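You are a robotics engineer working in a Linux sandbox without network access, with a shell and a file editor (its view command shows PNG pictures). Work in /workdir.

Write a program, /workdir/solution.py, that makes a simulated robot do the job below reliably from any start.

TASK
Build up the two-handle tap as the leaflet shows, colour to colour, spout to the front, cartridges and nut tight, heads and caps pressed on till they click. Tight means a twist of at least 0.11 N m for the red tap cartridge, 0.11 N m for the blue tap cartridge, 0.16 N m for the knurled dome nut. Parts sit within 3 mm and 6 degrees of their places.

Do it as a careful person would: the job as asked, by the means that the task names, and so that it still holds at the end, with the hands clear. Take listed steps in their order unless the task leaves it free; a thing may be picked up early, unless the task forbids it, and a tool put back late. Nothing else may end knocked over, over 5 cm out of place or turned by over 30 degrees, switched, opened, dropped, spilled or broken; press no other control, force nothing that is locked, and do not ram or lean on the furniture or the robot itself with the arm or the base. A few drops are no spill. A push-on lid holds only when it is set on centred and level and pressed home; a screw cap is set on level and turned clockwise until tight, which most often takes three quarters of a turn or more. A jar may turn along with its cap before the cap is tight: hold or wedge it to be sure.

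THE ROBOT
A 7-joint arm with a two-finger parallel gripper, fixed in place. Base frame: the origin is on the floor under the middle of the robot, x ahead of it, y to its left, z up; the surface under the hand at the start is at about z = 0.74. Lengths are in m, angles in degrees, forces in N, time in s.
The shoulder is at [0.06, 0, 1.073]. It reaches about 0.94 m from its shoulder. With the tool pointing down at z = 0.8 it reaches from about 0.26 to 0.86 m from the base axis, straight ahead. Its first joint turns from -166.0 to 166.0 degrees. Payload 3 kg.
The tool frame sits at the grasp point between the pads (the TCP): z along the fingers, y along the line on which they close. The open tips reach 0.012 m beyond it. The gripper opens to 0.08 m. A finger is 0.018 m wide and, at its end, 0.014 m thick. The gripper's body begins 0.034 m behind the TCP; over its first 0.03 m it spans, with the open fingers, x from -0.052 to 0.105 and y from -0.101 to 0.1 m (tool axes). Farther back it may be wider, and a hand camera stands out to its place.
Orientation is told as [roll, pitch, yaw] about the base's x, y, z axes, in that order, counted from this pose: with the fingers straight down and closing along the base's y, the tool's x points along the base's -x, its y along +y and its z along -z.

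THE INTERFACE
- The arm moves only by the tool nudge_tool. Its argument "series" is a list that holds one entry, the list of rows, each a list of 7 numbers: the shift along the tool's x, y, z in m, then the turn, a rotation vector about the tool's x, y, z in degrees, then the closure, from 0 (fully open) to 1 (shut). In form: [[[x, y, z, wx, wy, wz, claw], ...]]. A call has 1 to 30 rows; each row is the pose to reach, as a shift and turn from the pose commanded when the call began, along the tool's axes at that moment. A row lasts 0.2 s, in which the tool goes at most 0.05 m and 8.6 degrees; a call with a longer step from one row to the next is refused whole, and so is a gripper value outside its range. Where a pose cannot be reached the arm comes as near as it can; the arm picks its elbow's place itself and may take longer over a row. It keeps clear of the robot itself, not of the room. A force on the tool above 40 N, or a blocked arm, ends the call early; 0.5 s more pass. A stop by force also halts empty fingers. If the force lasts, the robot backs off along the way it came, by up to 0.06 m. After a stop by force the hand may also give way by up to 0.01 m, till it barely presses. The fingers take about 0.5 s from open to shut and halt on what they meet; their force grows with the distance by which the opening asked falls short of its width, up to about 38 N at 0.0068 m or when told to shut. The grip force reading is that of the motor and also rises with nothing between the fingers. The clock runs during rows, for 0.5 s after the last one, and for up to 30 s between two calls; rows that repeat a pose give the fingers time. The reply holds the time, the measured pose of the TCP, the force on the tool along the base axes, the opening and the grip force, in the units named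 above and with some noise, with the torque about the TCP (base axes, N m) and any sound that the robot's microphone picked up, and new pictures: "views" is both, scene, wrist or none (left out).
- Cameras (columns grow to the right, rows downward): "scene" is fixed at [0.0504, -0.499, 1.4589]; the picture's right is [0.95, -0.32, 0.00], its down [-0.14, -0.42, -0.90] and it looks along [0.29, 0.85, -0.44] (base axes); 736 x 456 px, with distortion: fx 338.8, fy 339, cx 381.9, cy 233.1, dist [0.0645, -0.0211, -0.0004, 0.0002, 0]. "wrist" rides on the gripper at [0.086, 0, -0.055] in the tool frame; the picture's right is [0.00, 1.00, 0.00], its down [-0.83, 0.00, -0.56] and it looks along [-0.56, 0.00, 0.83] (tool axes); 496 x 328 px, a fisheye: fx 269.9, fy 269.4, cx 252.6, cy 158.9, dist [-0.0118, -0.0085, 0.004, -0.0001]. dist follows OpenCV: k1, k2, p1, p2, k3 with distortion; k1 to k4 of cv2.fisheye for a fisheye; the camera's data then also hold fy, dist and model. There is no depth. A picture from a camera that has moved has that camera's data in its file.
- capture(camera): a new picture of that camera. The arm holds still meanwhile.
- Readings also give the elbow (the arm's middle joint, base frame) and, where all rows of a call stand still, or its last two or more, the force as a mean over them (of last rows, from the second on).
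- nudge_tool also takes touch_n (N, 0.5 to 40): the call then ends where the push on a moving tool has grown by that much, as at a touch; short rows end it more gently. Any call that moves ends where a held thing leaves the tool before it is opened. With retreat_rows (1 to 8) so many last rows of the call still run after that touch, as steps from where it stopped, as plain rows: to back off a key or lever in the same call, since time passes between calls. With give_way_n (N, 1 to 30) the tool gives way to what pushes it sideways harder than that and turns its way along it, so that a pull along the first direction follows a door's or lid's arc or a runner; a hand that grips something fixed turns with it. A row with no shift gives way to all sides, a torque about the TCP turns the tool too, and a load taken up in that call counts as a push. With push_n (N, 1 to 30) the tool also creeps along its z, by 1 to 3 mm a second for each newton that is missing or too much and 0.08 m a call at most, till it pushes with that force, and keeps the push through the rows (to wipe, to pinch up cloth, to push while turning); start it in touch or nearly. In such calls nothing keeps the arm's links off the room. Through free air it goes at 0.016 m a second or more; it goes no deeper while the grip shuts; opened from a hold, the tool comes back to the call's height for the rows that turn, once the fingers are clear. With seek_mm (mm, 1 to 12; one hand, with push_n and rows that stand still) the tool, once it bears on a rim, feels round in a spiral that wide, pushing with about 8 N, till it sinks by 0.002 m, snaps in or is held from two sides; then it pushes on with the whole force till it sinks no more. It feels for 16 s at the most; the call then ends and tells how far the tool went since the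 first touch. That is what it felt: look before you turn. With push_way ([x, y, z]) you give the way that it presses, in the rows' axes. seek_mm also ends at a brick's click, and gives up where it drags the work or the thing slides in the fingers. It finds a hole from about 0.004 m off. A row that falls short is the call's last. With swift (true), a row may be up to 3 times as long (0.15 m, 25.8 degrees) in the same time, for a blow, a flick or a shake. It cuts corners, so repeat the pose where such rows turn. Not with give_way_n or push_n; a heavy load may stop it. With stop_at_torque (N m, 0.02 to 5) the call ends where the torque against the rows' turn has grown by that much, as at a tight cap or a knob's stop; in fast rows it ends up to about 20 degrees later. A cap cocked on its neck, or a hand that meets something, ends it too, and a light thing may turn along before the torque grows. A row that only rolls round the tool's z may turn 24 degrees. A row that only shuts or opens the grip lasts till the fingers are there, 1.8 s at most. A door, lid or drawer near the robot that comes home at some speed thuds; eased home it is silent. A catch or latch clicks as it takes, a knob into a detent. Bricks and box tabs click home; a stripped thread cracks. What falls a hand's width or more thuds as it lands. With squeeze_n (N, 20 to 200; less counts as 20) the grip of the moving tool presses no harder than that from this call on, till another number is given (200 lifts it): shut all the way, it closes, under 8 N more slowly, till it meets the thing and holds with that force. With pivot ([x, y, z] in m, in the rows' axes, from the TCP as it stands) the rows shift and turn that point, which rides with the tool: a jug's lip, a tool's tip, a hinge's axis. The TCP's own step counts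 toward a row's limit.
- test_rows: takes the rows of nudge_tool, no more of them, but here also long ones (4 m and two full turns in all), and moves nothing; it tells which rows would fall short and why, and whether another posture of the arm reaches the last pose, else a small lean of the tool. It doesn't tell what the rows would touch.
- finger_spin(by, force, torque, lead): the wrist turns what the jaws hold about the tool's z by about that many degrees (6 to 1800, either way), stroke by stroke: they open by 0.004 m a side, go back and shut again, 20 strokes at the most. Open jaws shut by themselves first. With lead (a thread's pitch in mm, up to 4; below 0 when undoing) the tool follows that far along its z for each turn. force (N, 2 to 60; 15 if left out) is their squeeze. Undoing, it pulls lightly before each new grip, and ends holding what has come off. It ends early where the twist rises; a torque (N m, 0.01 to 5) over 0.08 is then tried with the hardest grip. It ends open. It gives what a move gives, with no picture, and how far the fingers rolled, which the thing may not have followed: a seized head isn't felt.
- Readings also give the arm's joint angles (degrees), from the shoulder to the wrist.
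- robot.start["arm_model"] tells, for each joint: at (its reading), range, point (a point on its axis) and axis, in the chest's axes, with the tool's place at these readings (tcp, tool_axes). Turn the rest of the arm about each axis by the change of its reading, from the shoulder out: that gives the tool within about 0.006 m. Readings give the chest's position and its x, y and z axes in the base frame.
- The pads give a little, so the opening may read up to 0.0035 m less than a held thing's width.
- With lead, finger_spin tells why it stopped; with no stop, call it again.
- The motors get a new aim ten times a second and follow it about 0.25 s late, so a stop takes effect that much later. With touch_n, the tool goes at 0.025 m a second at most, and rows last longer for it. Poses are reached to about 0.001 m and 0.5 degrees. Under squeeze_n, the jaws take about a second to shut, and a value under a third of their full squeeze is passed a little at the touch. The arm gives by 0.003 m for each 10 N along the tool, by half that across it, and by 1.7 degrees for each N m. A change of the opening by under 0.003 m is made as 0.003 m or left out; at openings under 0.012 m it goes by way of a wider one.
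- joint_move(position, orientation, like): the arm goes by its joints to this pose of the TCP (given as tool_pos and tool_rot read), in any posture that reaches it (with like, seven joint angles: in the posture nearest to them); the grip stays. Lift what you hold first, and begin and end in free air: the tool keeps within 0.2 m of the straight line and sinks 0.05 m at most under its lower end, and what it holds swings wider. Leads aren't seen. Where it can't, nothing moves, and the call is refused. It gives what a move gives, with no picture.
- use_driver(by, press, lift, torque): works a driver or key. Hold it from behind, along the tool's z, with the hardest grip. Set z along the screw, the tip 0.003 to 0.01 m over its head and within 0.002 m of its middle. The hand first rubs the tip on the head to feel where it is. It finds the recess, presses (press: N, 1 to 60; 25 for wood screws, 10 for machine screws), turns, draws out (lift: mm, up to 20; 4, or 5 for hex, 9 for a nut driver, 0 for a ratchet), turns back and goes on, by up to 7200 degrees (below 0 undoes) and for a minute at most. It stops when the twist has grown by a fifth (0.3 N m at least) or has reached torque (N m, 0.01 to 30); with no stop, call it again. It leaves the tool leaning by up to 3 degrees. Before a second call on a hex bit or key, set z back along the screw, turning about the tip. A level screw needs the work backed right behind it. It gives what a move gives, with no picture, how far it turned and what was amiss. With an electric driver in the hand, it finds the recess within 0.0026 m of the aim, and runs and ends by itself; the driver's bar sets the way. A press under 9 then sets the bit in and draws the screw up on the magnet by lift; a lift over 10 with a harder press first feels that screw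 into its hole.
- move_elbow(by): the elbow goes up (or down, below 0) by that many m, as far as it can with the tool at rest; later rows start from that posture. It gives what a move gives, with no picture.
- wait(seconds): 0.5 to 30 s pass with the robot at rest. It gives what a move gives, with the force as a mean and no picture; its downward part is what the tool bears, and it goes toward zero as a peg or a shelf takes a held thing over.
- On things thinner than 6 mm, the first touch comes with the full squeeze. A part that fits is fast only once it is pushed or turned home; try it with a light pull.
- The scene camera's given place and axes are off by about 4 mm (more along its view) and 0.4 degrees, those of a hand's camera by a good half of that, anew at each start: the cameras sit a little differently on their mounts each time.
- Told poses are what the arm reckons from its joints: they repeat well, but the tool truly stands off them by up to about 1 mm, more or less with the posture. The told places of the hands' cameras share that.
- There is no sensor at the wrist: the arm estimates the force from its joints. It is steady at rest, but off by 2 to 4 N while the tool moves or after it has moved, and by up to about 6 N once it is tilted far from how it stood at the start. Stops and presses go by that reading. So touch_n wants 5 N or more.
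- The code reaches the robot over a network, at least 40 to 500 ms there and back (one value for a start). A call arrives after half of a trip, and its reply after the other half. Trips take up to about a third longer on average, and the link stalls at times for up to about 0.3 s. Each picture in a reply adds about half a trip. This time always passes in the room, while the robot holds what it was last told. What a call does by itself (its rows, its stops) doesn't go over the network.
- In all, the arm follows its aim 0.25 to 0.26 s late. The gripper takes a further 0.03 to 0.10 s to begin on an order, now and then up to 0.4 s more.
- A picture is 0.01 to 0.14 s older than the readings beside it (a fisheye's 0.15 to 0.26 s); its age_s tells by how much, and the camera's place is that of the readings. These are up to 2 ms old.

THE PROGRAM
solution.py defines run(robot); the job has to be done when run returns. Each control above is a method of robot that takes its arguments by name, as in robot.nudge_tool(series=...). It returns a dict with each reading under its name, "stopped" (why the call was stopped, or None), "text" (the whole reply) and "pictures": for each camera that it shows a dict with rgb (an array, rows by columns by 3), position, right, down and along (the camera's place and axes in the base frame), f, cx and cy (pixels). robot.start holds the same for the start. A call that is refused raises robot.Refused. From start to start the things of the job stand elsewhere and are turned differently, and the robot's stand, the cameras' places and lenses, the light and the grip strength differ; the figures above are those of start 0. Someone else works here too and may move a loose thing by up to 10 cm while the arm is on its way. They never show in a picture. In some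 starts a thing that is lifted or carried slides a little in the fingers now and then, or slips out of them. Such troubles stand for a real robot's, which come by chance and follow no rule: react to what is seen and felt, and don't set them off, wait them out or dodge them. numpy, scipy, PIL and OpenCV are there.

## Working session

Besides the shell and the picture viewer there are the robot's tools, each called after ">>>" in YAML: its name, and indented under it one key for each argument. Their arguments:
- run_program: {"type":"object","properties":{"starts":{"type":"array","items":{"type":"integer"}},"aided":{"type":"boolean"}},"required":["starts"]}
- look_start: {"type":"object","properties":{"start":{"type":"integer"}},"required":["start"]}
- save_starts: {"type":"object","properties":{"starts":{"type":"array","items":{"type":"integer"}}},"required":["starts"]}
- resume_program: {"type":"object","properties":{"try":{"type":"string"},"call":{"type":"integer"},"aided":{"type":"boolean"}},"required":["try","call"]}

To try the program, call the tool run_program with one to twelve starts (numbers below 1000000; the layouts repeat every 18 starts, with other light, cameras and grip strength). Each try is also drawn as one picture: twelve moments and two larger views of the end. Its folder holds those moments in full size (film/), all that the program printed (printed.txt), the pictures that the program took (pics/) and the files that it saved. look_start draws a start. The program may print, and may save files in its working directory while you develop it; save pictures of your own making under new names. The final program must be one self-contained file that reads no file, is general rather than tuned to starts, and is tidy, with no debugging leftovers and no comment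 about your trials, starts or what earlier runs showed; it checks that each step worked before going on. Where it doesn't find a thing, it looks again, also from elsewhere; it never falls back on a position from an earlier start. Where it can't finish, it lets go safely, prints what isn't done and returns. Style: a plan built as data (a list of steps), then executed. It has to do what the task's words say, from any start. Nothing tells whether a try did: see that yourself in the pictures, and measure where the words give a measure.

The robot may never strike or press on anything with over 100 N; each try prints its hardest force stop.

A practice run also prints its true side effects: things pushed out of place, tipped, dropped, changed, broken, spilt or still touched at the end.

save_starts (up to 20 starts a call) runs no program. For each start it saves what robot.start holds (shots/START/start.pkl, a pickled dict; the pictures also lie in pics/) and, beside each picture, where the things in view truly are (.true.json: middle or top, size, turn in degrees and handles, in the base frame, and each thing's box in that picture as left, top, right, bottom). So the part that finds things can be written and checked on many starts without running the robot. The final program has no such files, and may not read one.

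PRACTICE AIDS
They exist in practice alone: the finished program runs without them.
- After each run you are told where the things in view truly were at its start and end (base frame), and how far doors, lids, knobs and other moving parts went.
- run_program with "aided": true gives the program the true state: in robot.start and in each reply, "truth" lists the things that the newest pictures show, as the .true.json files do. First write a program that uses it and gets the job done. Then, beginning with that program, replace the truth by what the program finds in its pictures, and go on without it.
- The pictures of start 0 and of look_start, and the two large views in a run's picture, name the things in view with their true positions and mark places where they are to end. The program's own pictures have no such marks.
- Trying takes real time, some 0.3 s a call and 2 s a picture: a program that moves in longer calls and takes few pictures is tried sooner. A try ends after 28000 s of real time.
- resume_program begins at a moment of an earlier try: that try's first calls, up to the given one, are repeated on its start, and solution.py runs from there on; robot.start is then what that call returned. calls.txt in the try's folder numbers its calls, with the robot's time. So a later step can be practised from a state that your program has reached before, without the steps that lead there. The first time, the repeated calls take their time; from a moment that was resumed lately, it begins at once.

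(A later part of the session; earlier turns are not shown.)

View /workdir/dev/m.png

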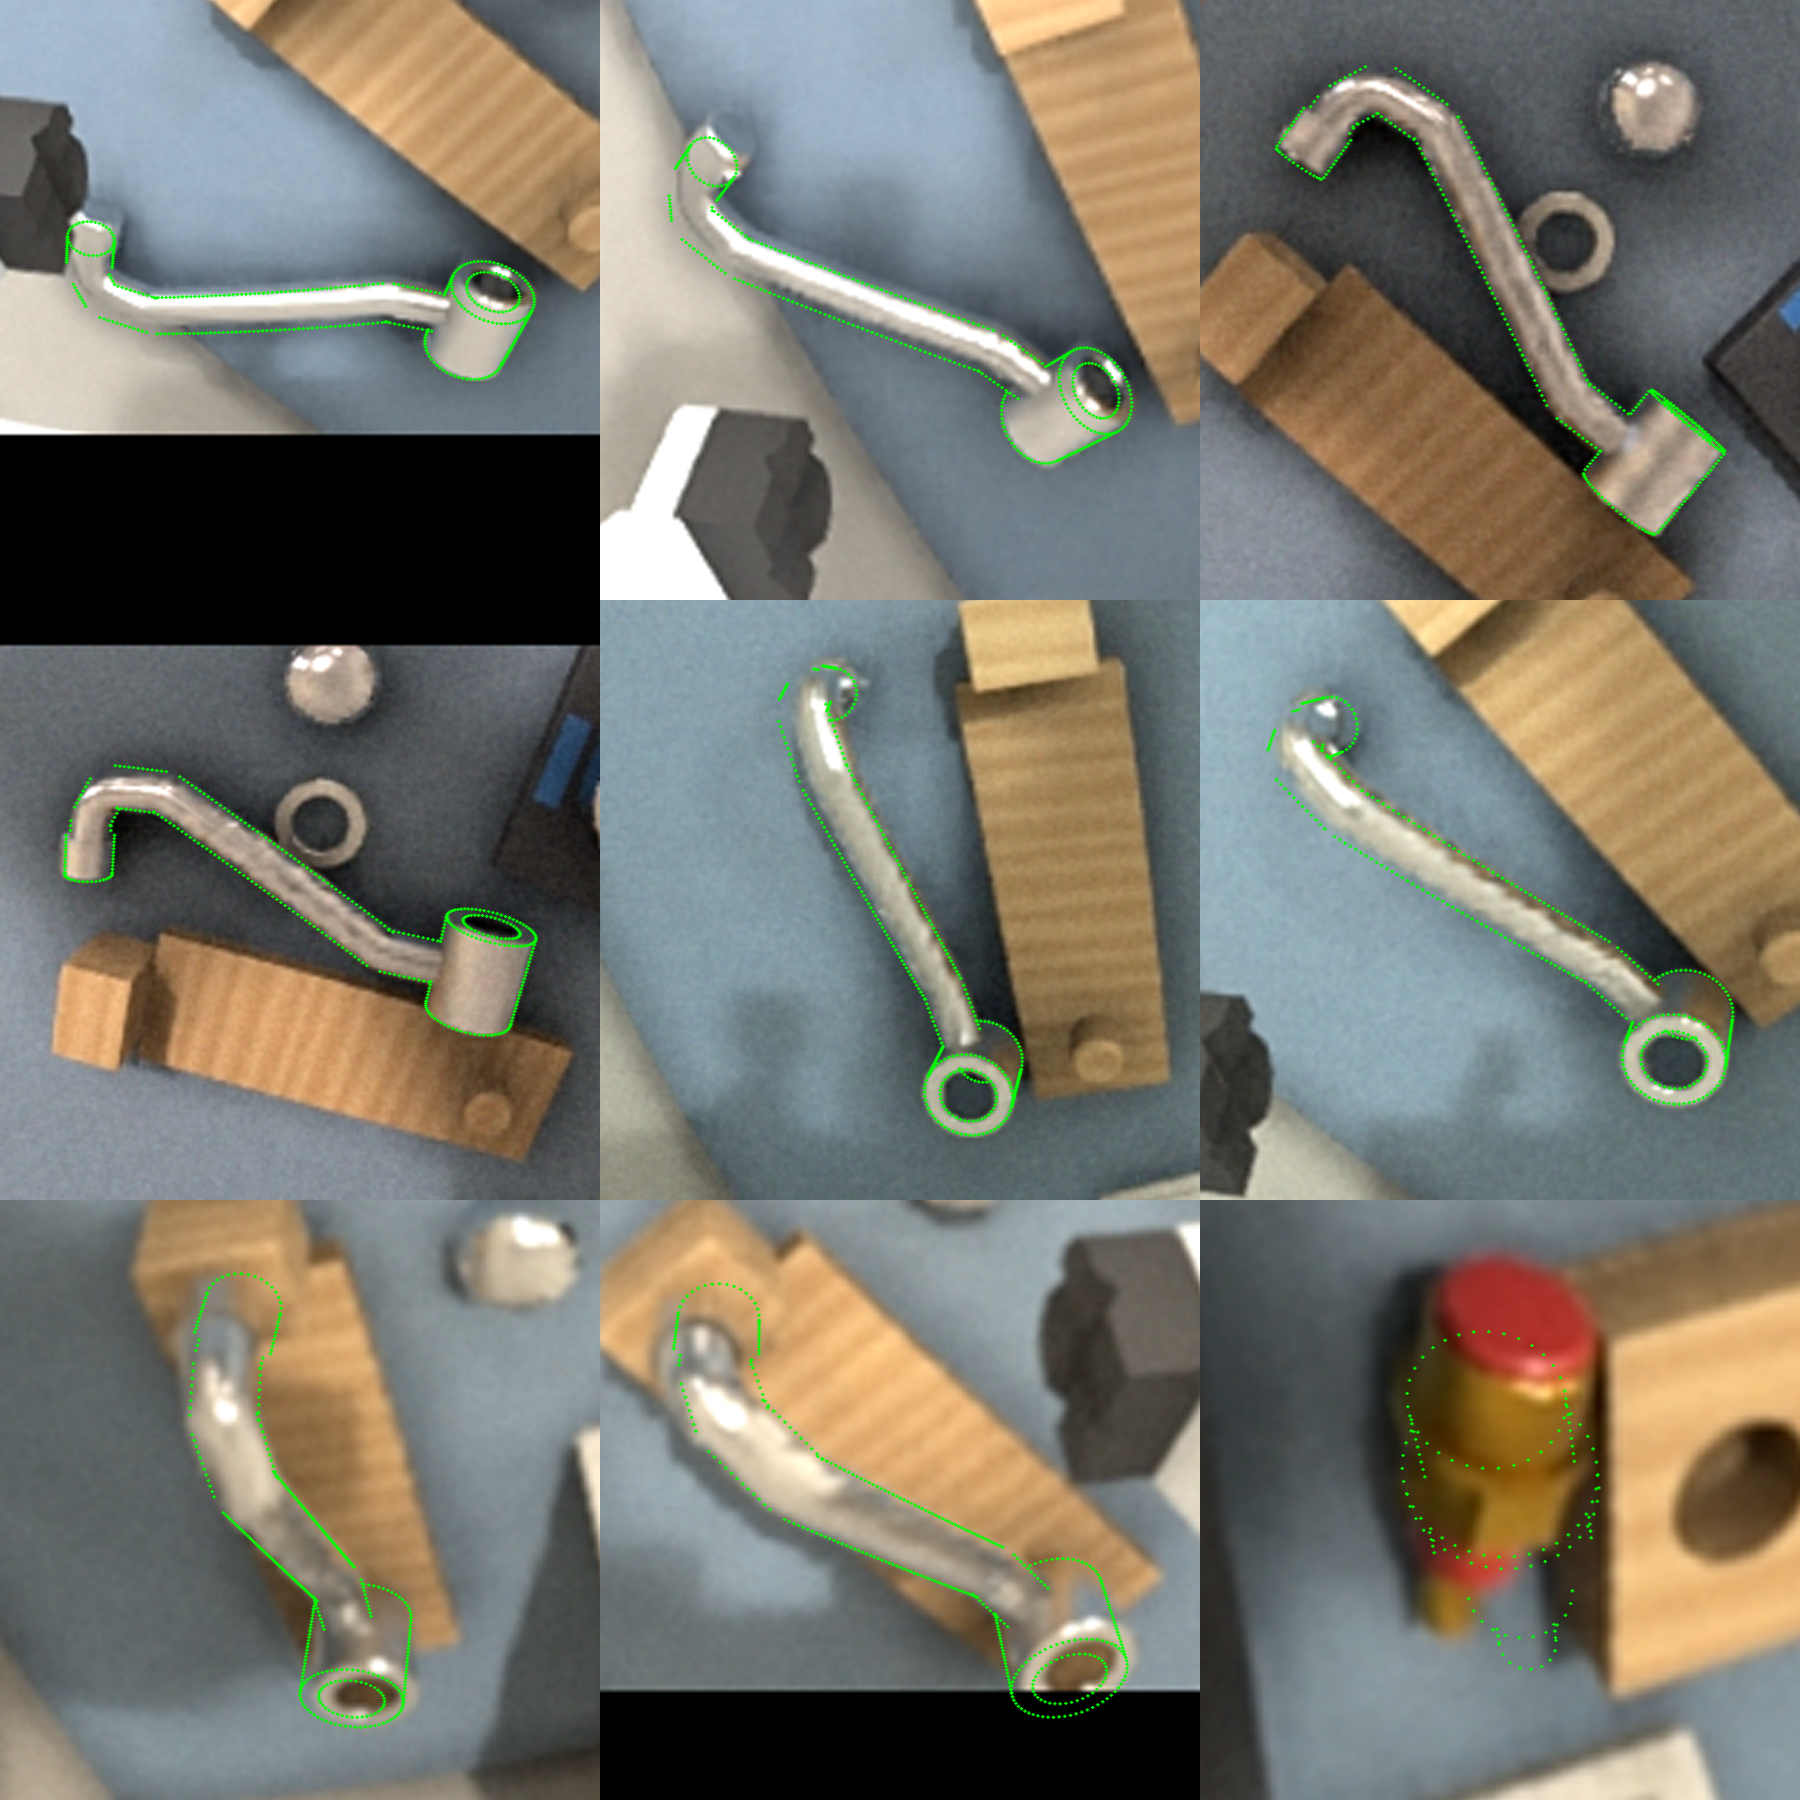

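```bash
cd /workdir; wc -l src/*.py; cat src/10_head.py src/20_view.py src/30_fit.py
```

```text
   82 src/10_head.py
  138 src/20_view.py
  195 src/30_fit.py
  113 src/35_parts.py
  117 src/40_arm.py
   71 src/50_tap.py
  183 src/55_find.py
   81 src/60_scene.py
  980 total
"""Builds up the two-handle tap as its leaflet shows.

The robot finds the tap, calibrates its hand camera on it, maps the loose parts and then works
through PLAN. Lengths are in m and angles in degrees; the shapes of the parts are given in mm.
"""
import itertools

import cv2
import numpy as np
from scipy.spatial import cKDTree
from scipy.spatial.transform import Rotation

MM = 0.001
X, Y, Z = np.eye(3)


def unit(v):
    v = np.asarray(v, float)
    return v / (np.linalg.norm(v, axis=-1, keepdims=True) + 1e-12)


def turn(axis, degrees):
    return Rotation.from_rotvec(unit(axis) * degrees, degrees=True).as_matrix()


def twist(vector):
    """Rotation matrix of a rotation vector in radians."""
    return cv2.Rodrigues(np.asarray(vector, float))[0]


def angle_between(a, b):
    return np.degrees(np.arccos(np.clip(np.dot(unit(a), unit(b)), -1, 1)))


def swing(a, b):
    """The shortest rotation that takes direction a to direction b."""
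    axis = np.cross(a, b)
    if np.linalg.norm(axis) < 1e-9:
        axis = np.cross(a, X if abs(unit(a)[0]) < 0.9 else Y)
    return turn(axis, angle_between(a, b))


def heading(v):
    return np.degrees(np.arctan2(v[1], v[0]))


def wrap(degrees):
    return (degrees + 180) % 360 - 180


class Pose:
    """A place p and axes R."""

    def __init__(self, p=(0, 0, 0), R=np.eye(3)):
        self.p, self.R = np.array(p, float), np.array(R, float)

    def __matmul__(self, other):
        return Pose(self.at(other.p), self.R @ other.R)

    def at(self, points):
        return np.asarray(points) @ self.R.T + self.p

    def local(self, points):
        return (np.asarray(points) - self.p) @ self.R

    def inverse(self):
        return Pose(-self.p @ self.R, self.R.T)

    def shifted(self, by):
        return Pose(self.p + by, self.R)

    def raised(self, by):
        return self.shifted(Z * by)

    def turned(self, R, about=None):
        about = self.p if about is None else about
        return Pose(about + R @ (self.p - about), R @ self.R)

    @property
    def axis(self):
        return self.R[:, 2]


# ---------------------------------------------------------------- pictures

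def ramp(x, zero, one):
    return np.clip((x - zero) / (one - zero), 0, 1)


def sample(image, px):
    """Bilinear samples of an image at an array of pixel places; zero outside it."""
    flat = np.asarray(px, np.float32).reshape(-1, 2)
    rows = np.full((-(-len(flat) // 1024) * 1024, 2), -9, np.float32)
    rows[:len(flat)] = flat
    out = cv2.remap(image, rows.reshape(-1, 1024, 2), None, cv2.INTER_LINEAR)
    return out.reshape(len(rows), -1)[:len(flat)].reshape(px.shape[:-1] + image.shape[2:])


def finger_hulls(width):
    """Corner points of the convex pieces of both fingers, in the tool frame."""
    levels = [(0.0115, 0.0, 0.0145), (-0.0055, 0.0, 0.0145), (-0.0055, 0.007, 0.015),
              (-0.021, 0.015, 0.027), (-0.04, 0.012, 0.027)]
    return [np.array([[x, side * (width / 2 + y), z] for z, *ys in pair for y in ys
                      for x in (-0.0095, 0.0095)])
            for side in (-1, 1) for pair in (levels[0:2], levels[2:4], levels[3:5])]


class Camera:
    """What is learnt about a camera: its true pose in its told frame and how it shows the table."""

    def __init__(self, mount=Pose(), table_tint=(-0.1, 0.04)):
        self.mount, self.table_tint = mount, table_tint


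class View:
    """A picture with its camera, and the tool pose and opening where it comes from the hand."""

    def __init__(self, picture, camera=Camera(), tool=None, width=0.08):
        self.picture, self.rgb, self.camera, self.tool, self.width = picture, picture["rgb"], camera, tool, width
        u, _, vt = np.linalg.svd(np.array([picture[k] for k in ("right", "down", "along")]).T)
        self.told = Pose(picture["position"], u @ vt)
        self.pose = self.told @ camera.mount
        self.focal = np.array([picture["f"], picture.get("fy", picture["f"])])
        self.centre = np.array([picture["cx"], picture["cy"]])
        self.fisheye = picture.get("model") == "fisheye"
        k = list(picture.get("dist", [0] * 5))
        self.lens = k[:4] if self.fisheye else [k[0], k[1], k[4], 0]
        self.cache = {}

    def through(self, camera):
        return View(self.picture, camera, self.tool, self.width)

    def stretch(self, t):
        k, t2 = self.lens, t * t
        return 1 + t2 * (k[0] + t2 * (k[1] + t2 * (k[2] + t2 * k[3])))

    def project(self, points, pose=None):
        q = (pose or self.pose).local(points)
        r = np.hypot(q[..., 0], q[..., 1]) + 1e-12
        t = np.arctan2(r, q[..., 2])
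        t = np.minimum(t, 1.7) if self.fisheye else np.tan(np.minimum(t, 1.02))
        return q[..., :2] * (t * self.stretch(t) / r)[..., None] * self.focal + self.centre

    def ray(self, px):
        m = (np.asarray(px, float) - self.centre) / self.focal
        t = bent = np.linalg.norm(m, axis=-1, keepdims=True) + 1e-12
        for _ in range(6):
            t = bent / self.stretch(t)
        t = t if self.fisheye else np.arctan(t)
        return np.concatenate([m / bent * np.sin(t), np.cos(t)], -1) @ self.pose.R.T

    def on_level(self, px, z):
        d = self.ray(px)
        return self.pose.p + d * (z - self.pose.p[2]) / np.minimum(d[..., 2:], -1e-6)

    def layer(self, name):
        """A map over the picture: 'free' (not the hand), 'tone' (for edges), 'tint' or a colour."""
        if name not in self.cache:
            make = {"free": self.free_map, "tone": self.tone_map, "tint": self.tint_map}.get(name, self.colour_maps)
            self.cache.update(make())
        return self.cache[name]

    def read(self, name, points):
        return sample(self.layer(name), self.project(points))

    def free_map(self):
        free = np.ones(self.rgb.shape[:2], np.uint8)
        if self.tool is not None:
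            body = np.array([[x, y, -0.033] for y in np.linspace(-0.1, 0.1, 21) for x in (-0.02, 0.02)])
            pieces = finger_hulls(self.width) + [body[i:i + 4] for i in range(0, 40, 2)]
            for piece in pieces:
                px = self.project(self.tool.at(piece)).round().astype(np.int32)
                cv2.fillConvexPoly(free, cv2.convexHull(px), 0)
            free[self.rgb.max(2) == 0] = 0
        free = cv2.erode(free, np.ones((5, 5), np.uint8), borderValue=0)
        return {"free": free.astype(np.float32)}

    def tone_map(self):
        r, g, b = np.log(cv2.GaussianBlur(self.rgb.astype(np.float32), (0, 0), 0.6) + 25).transpose(2, 0, 1)
        return {"tone": np.dstack([0.3 * r + 0.5 * g + 0.2 * b, 1.3 * (r - b), 1.0 * (2 * g - r - b)])}

    def tint_map(self):
        """Warmth, greenness and brightness; the first two hardly change with shade."""
        r, g, b = np.log(cv2.GaussianBlur(self.rgb.astype(np.float32), (0, 0), 0.7) + 8).transpose(2, 0, 1)
        return {"tint": np.dstack([r - b, 2 * g - r - b, (r + g + b) / 3])}

    def colour_maps(self):
        warm, green, bright = (self.layer("tint") - [*self.camera.table_tint, 0]).transpose(2, 0, 1)
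        maps = {"table": ramp(np.hypot(warm, green), 0.2, 0.09),
                "grey": ramp(warm, 0.08, 0.2) * ramp(warm, 0.58, 0.44) * ramp(abs(green), 0.3, 0.15),
                "wood": ramp(warm, 0.42, 0.56) * ramp(warm, 1.25, 1.0) * ramp(abs(green - 0.1), 0.28, 0.16),
                "brass": ramp(warm, 0.9, 1.2) * ramp(green, 0.25, 0.45),
                "red": ramp(warm, 0.4, 0.7) * ramp(green, -0.2, -0.5),
                "blue": ramp(warm, -0.18, -0.4) * ramp(green, -0.2, -0.1),
                "dark": ramp(bright - np.percentile(bright, 70), -0.45, -0.8) * ramp(abs(warm - 0.15), 0.5, 0.3)}
        return {name: m.astype(np.float32) for name, m in maps.items()}

    def blobs(self, name, least=3):
        """Pixel centres of the patches of one colour."""
        mask = self.layer(name) * self.layer("free") > 0.5
        _, _, stats, centres = cv2.connectedComponentsWithStats(mask.astype(np.uint8))
        return centres[1:][stats[1:, cv2.CC_STAT_AREA] >= least]

    def edge_profiles(self, points, tangents, reach):
        """Edge strength across the projected model edges, in half-pixel steps.

        Returns the pixel places, their normals, the strengths and which points can be seen.
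        """
        px = self.project(points)
        along = unit(self.project(points + 1e-4 * tangents) - px)
        normal = along[:, ::-1] * [1, -1]
        steps = np.arange(-reach - 1, reach + 1.01, 0.5)
        line = px[:, None] + steps[:, None] * normal[:, None]
        tone = sum(sample(self.layer("tone"), line + k * along[:, None]) for k in (-1, 0, 1)) / 3
        free = sample(self.layer("free"), line)
        strength = np.linalg.norm(tone[:, 4:] - tone[:, :-4], axis=-1)
        strength *= (free[:, 4:] > 0.99) & (free[:, :-4] > 0.99)
        middle = len(steps) // 2
        return px, normal, strength, free[:, middle - 3:middle + 4].min(1) > 0.99


# ---------------------------------------------------------------- shapes and their fit to pictures

def ring(radius, z, count):
    t = np.linspace(0, 2 * np.pi, count, endpoint=False)
    return np.stack([radius * np.cos(t), radius * np.sin(t), z + 0 * t], 1)


def line(a, b, spacing):
    return np.linspace(a, b, 2 + int(np.linalg.norm(np.subtract(b, a)) / spacing))


class Lathe:
    """A turned solid. profile is a closed polygon of (radius, height); rims and walls are the
    corners and sides of it, by number, that show as edges; marks are further painted circles."""

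    GRID = 0.25 * MM

    def __init__(self, profile, rims, walls, marks=(), at=(0, 0, 0)):
        self.profile, self.at = np.array(profile) * MM, np.array(at) * MM
        self.circles = [self.profile[i] for i in rims] + [np.array(m) * MM for m in marks]
        self.walls = [self.profile[[i, (i + 1) % len(profile)]] for i in walls]
        self.radius, self.height = self.profile.max(0)
        cells = (self.profile / self.GRID).round().astype(np.int32)
        solid = np.zeros(cells.max(0)[::-1] + 3, np.uint8)
        cv2.fillPoly(solid, [cells], 1)
        self.solid = cv2.erode(solid, np.ones((3, 3), np.uint8)).astype(bool)

    def holds(self, points):
        q = points - self.at
        r = np.minimum(np.hypot(q[..., 0], q[..., 1]) / self.GRID + 0.5, self.solid.shape[1] - 1)
        z = np.clip(q[..., 2] / self.GRID + 0.5, -1, self.solid.shape[0] - 1)
        return self.solid[np.floor(z).astype(int), r.astype(int)]

    def outline(self, eye):
        """Points and tangents of all edges for an eye at this place, hidden ones included."""
        eye, points, tangents = eye - self.at, [], []
        for r, z in self.circles:
            points.append(ring(r, z, max(16, int(2 * np.pi * r / (1.8 * MM)))))
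            tangents.append(np.cross(Z, points[-1]) / r)
        for (r0, z0), (r1, z1) in self.walls:
            cosine = (r0 + (eye[2] - z0) * (r1 - r0) / (z1 - z0)) / (np.hypot(*eye[:2]) + 1e-9)
            if abs(cosine) >= 1:
                continue
            count = max(1, int(np.hypot(r1 - r0, z1 - z0) / (1.5 * MM)))
            for t in np.arctan2(eye[1], eye[0]) + np.array([-1, 1]) * np.arccos(cosine):
                a, b = (np.array([r * np.cos(t), r * np.sin(t), z]) for r, z in ((r0, z0), (r1, z1)))
                points.append(a + (b - a) * ((np.arange(count) + 0.5) / count)[:, None])
                tangents.append(np.tile(unit(b - a), (count, 1)))
        return np.concatenate(points) + self.at, np.concatenate(tangents)

    def skin(self):
        rings = np.concatenate([line(a, b, 6 * MM)[:-1] for a, b in zip(self.profile, np.roll(self.profile, -1, 0))])
        return np.concatenate([ring(r, z, 1 + int(2 * np.pi * r / (5 * MM))) for r, z in rings]) + self.at


class Box:
    """A block between two corners; one without height is a painted patch."""

    def __init__(self, low, high, spacing=5):
        self.low, self.high, self.spacing = np.array(low) * MM, np.array(high) * MM, spacing * MM
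        corners = np.unique(list(itertools.product(*zip(self.low, self.high))), axis=0)
        edges = [line(a, b, 0.6 * self.spacing)[1:-1] for a, b in itertools.combinations(corners, 2)
                 if np.sum(a != b) == 1 and np.linalg.norm(b - a) > 1.5 * self.spacing]
        self.points = np.concatenate(edges)
        self.tangents = np.concatenate([np.tile(unit(edge[-1] - edge[0]), (len(edge), 1)) for edge in edges])

    def holds(self, points):
        return np.all((points > self.low + 0.2 * MM) & (points < self.high - 0.2 * MM), -1)

    def outline(self, eye):
        return self.points, self.tangents

    def skin(self):
        points = np.array(list(itertools.product(*(line(a, b, self.spacing) for a, b in zip(self.low, self.high)))))
        return points[~self.holds(points) & ((points[:, 2] > self.low[2]) | (self.high[2] == self.low[2]))]


class Tube:
    """A round tube along a line of points."""

    def __init__(self, path, radius):
        path, self.radius = np.array(path) * MM, radius * MM
        self.segments = list(zip(path[:-1], path[1:]))

    def holds(self, points):
        inside = np.zeros(points.shape[:-1], bool)
        for a, b in self.segments:
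            t = np.clip((points - a) @ (b - a) / np.sum((b - a) ** 2), 0, 1)
            inside |= np.linalg.norm(points - a - t[..., None] * (b - a), axis=-1) < self.radius - 0.4 * MM
        return inside

    def outline(self, eye):
        points, tangents = [], []
        for a, b in self.segments:
            count = max(1, int(np.linalg.norm(b - a) / (2 * MM)))
            middle = a + (b - a) * ((np.arange(count) + 0.5) / count)[:, None]
            aside = self.radius * unit(np.cross(b - a, eye - middle))
            points += [middle + aside, middle - aside]
            tangents.append(np.tile(unit(b - a), (2 * count, 1)))
        return np.concatenate(points), np.concatenate(tangents)

    def skin(self):
        return np.concatenate([at + ring(self.radius, 0, 10) @ swing(Z, b - a).T
                               for a, b in self.segments for at in line(a, b, 6 * MM)])


class Shape:
    """A rigid thing made of pieces that may hide each other."""

    STEPS = np.geomspace(0.8, 70, 26)[:, None] * MM

    def __init__(self, *pieces):
        self.pieces = pieces
        self.skin = np.concatenate([piece.skin() for piece in pieces])

    def edges(self, view, pose):
        """Points and tangents, in the shape's own frame, of the edges that the view can show."""
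        eye = pose.local(view.pose.p)
        points, tangents = map(np.concatenate, zip(*(piece.outline(eye) for piece in self.pieces)))
        sight = unit(eye - points)
        rays = points[:, None] + sight[:, None] * self.STEPS
        seen = ~np.any([piece.holds(rays).any(1) for piece in self.pieces], 0)
        seen &= np.abs(np.sum(sight * tangents, 1)) < 0.97
        return points[seen], tangents[seen]


def edge_worth(strength):
    """From 0 for picture grain to 1 for a clear edge."""
    return strength ** 2 / (strength ** 2 + 0.16 ** 2)


def agreement(shape, pose, view):
    """How well the shape's edges show in the view (0 to 1), and the share of them that is in sight."""
    points, tangents = shape.edges(view, pose)
    _, _, strength, seen = view.edge_profiles(pose.at(points), tangents @ pose.R.T, 3)
    if seen.sum() < 8:
        return 0.0, 0.0
    worth = edge_worth(strength[seen])
    on, off = worth[:, 5:8].max(1), np.minimum(worth[:, :2].max(1), worth[:, -2:].max(1))
    return float(np.mean(on - 0.5 * off)), float(seen.mean())


def fit(shape, views, place, spread, reaches=(4, 3, 2, 1.5, 1.5)):
    """Parameters x with which the shape at place(x, view) lies best on the pictures' edges.

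    spread is the size that each parameter is expected to have; reaches are the widths, in
    pixels, in which edges are looked for, round by round.
    """
    spread = np.asarray(spread, float)
    x = np.zeros(len(spread))
    for reach in reaches:
        slopes, gaps, weights = [], [], []
        for view in views:
            pose = place(x, view)
            points, tangents = shape.edges(view, pose)
            px, normal, strength, seen = view.edge_profiles(pose.at(points), tangents @ pose.R.T, reach + 0.5)
            offsets = np.linspace(-reach - 0.5, reach + 0.5, strength.shape[1])
            left, mid, right = strength[:, :-2], strength[:, 1:-1], strength[:, 2:]
            merit = (mid >= left) * (mid > right) * edge_worth(mid / 2) * np.exp(-(offsets[1:-1] / reach) ** 2)
            pick = np.arange(len(px)), merit.argmax(1)
            bend = np.minimum(left[pick] - 2 * mid[pick] + right[pick], -1e-6)
            gaps.append(offsets[1:-1][pick[1]] + np.clip(0.25 * (left[pick] - right[pick]) / bend, -0.25, 0.25))
            weights.append(edge_worth(mid[pick]) * (merit[pick] > 0) * seen)
            moved = [view.project(place(x + 0.01 * step, view).at(points)) for step in np.diag(spread)]
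            slopes.append(np.stack([np.sum((m - px) * normal, 1) * 100 for m in moved], 1))
        slope, gap, weight = map(np.concatenate, (slopes, gaps, weights))
        step = np.zeros(len(x))
        for _ in range(5):
            w = weight / (1 + ((gap - slope @ step) / (0.33 * reach)) ** 2)
            step = np.linalg.solve(slope.T * w @ slope + np.eye(len(x)), slope.T @ (w * gap) - x / spread)
        x = x + step * spread
    return x


def best_shift(shape, pose, views, shifts):
    """Merits of the shape's edges for small shifts of its pose, summed over the views."""
    total = np.zeros(len(shifts))
    for view in views:
        points, tangents = shape.edges(view, pose)
        points, tangents = pose.at(points), tangents @ pose.R.T
        px = view.project(points)
        across = unit(view.project(points + 1e-4 * tangents) - px)[:, ::-1] * [1, -1]
        moved = view.project(points + shifts[:, None])
        tone = view.layer("tone")
        strength = np.linalg.norm(sample(tone, moved + across) - sample(tone, moved - across), axis=-1)
        free = sample(view.layer("free"), moved) > 0.99
        total += np.sum(np.where(free, edge_worth(strength), 0.2), 1) / len(px)
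    return total / len(views)


def disc_grid(radius, step, a=X, b=Y):
    ticks = np.arange(-int(radius / step), int(radius / step) + 1) * step
    return np.array([i * a + j * b for i in ticks for j in ticks if np.hypot(i, j) <= radius * 1.01])
```

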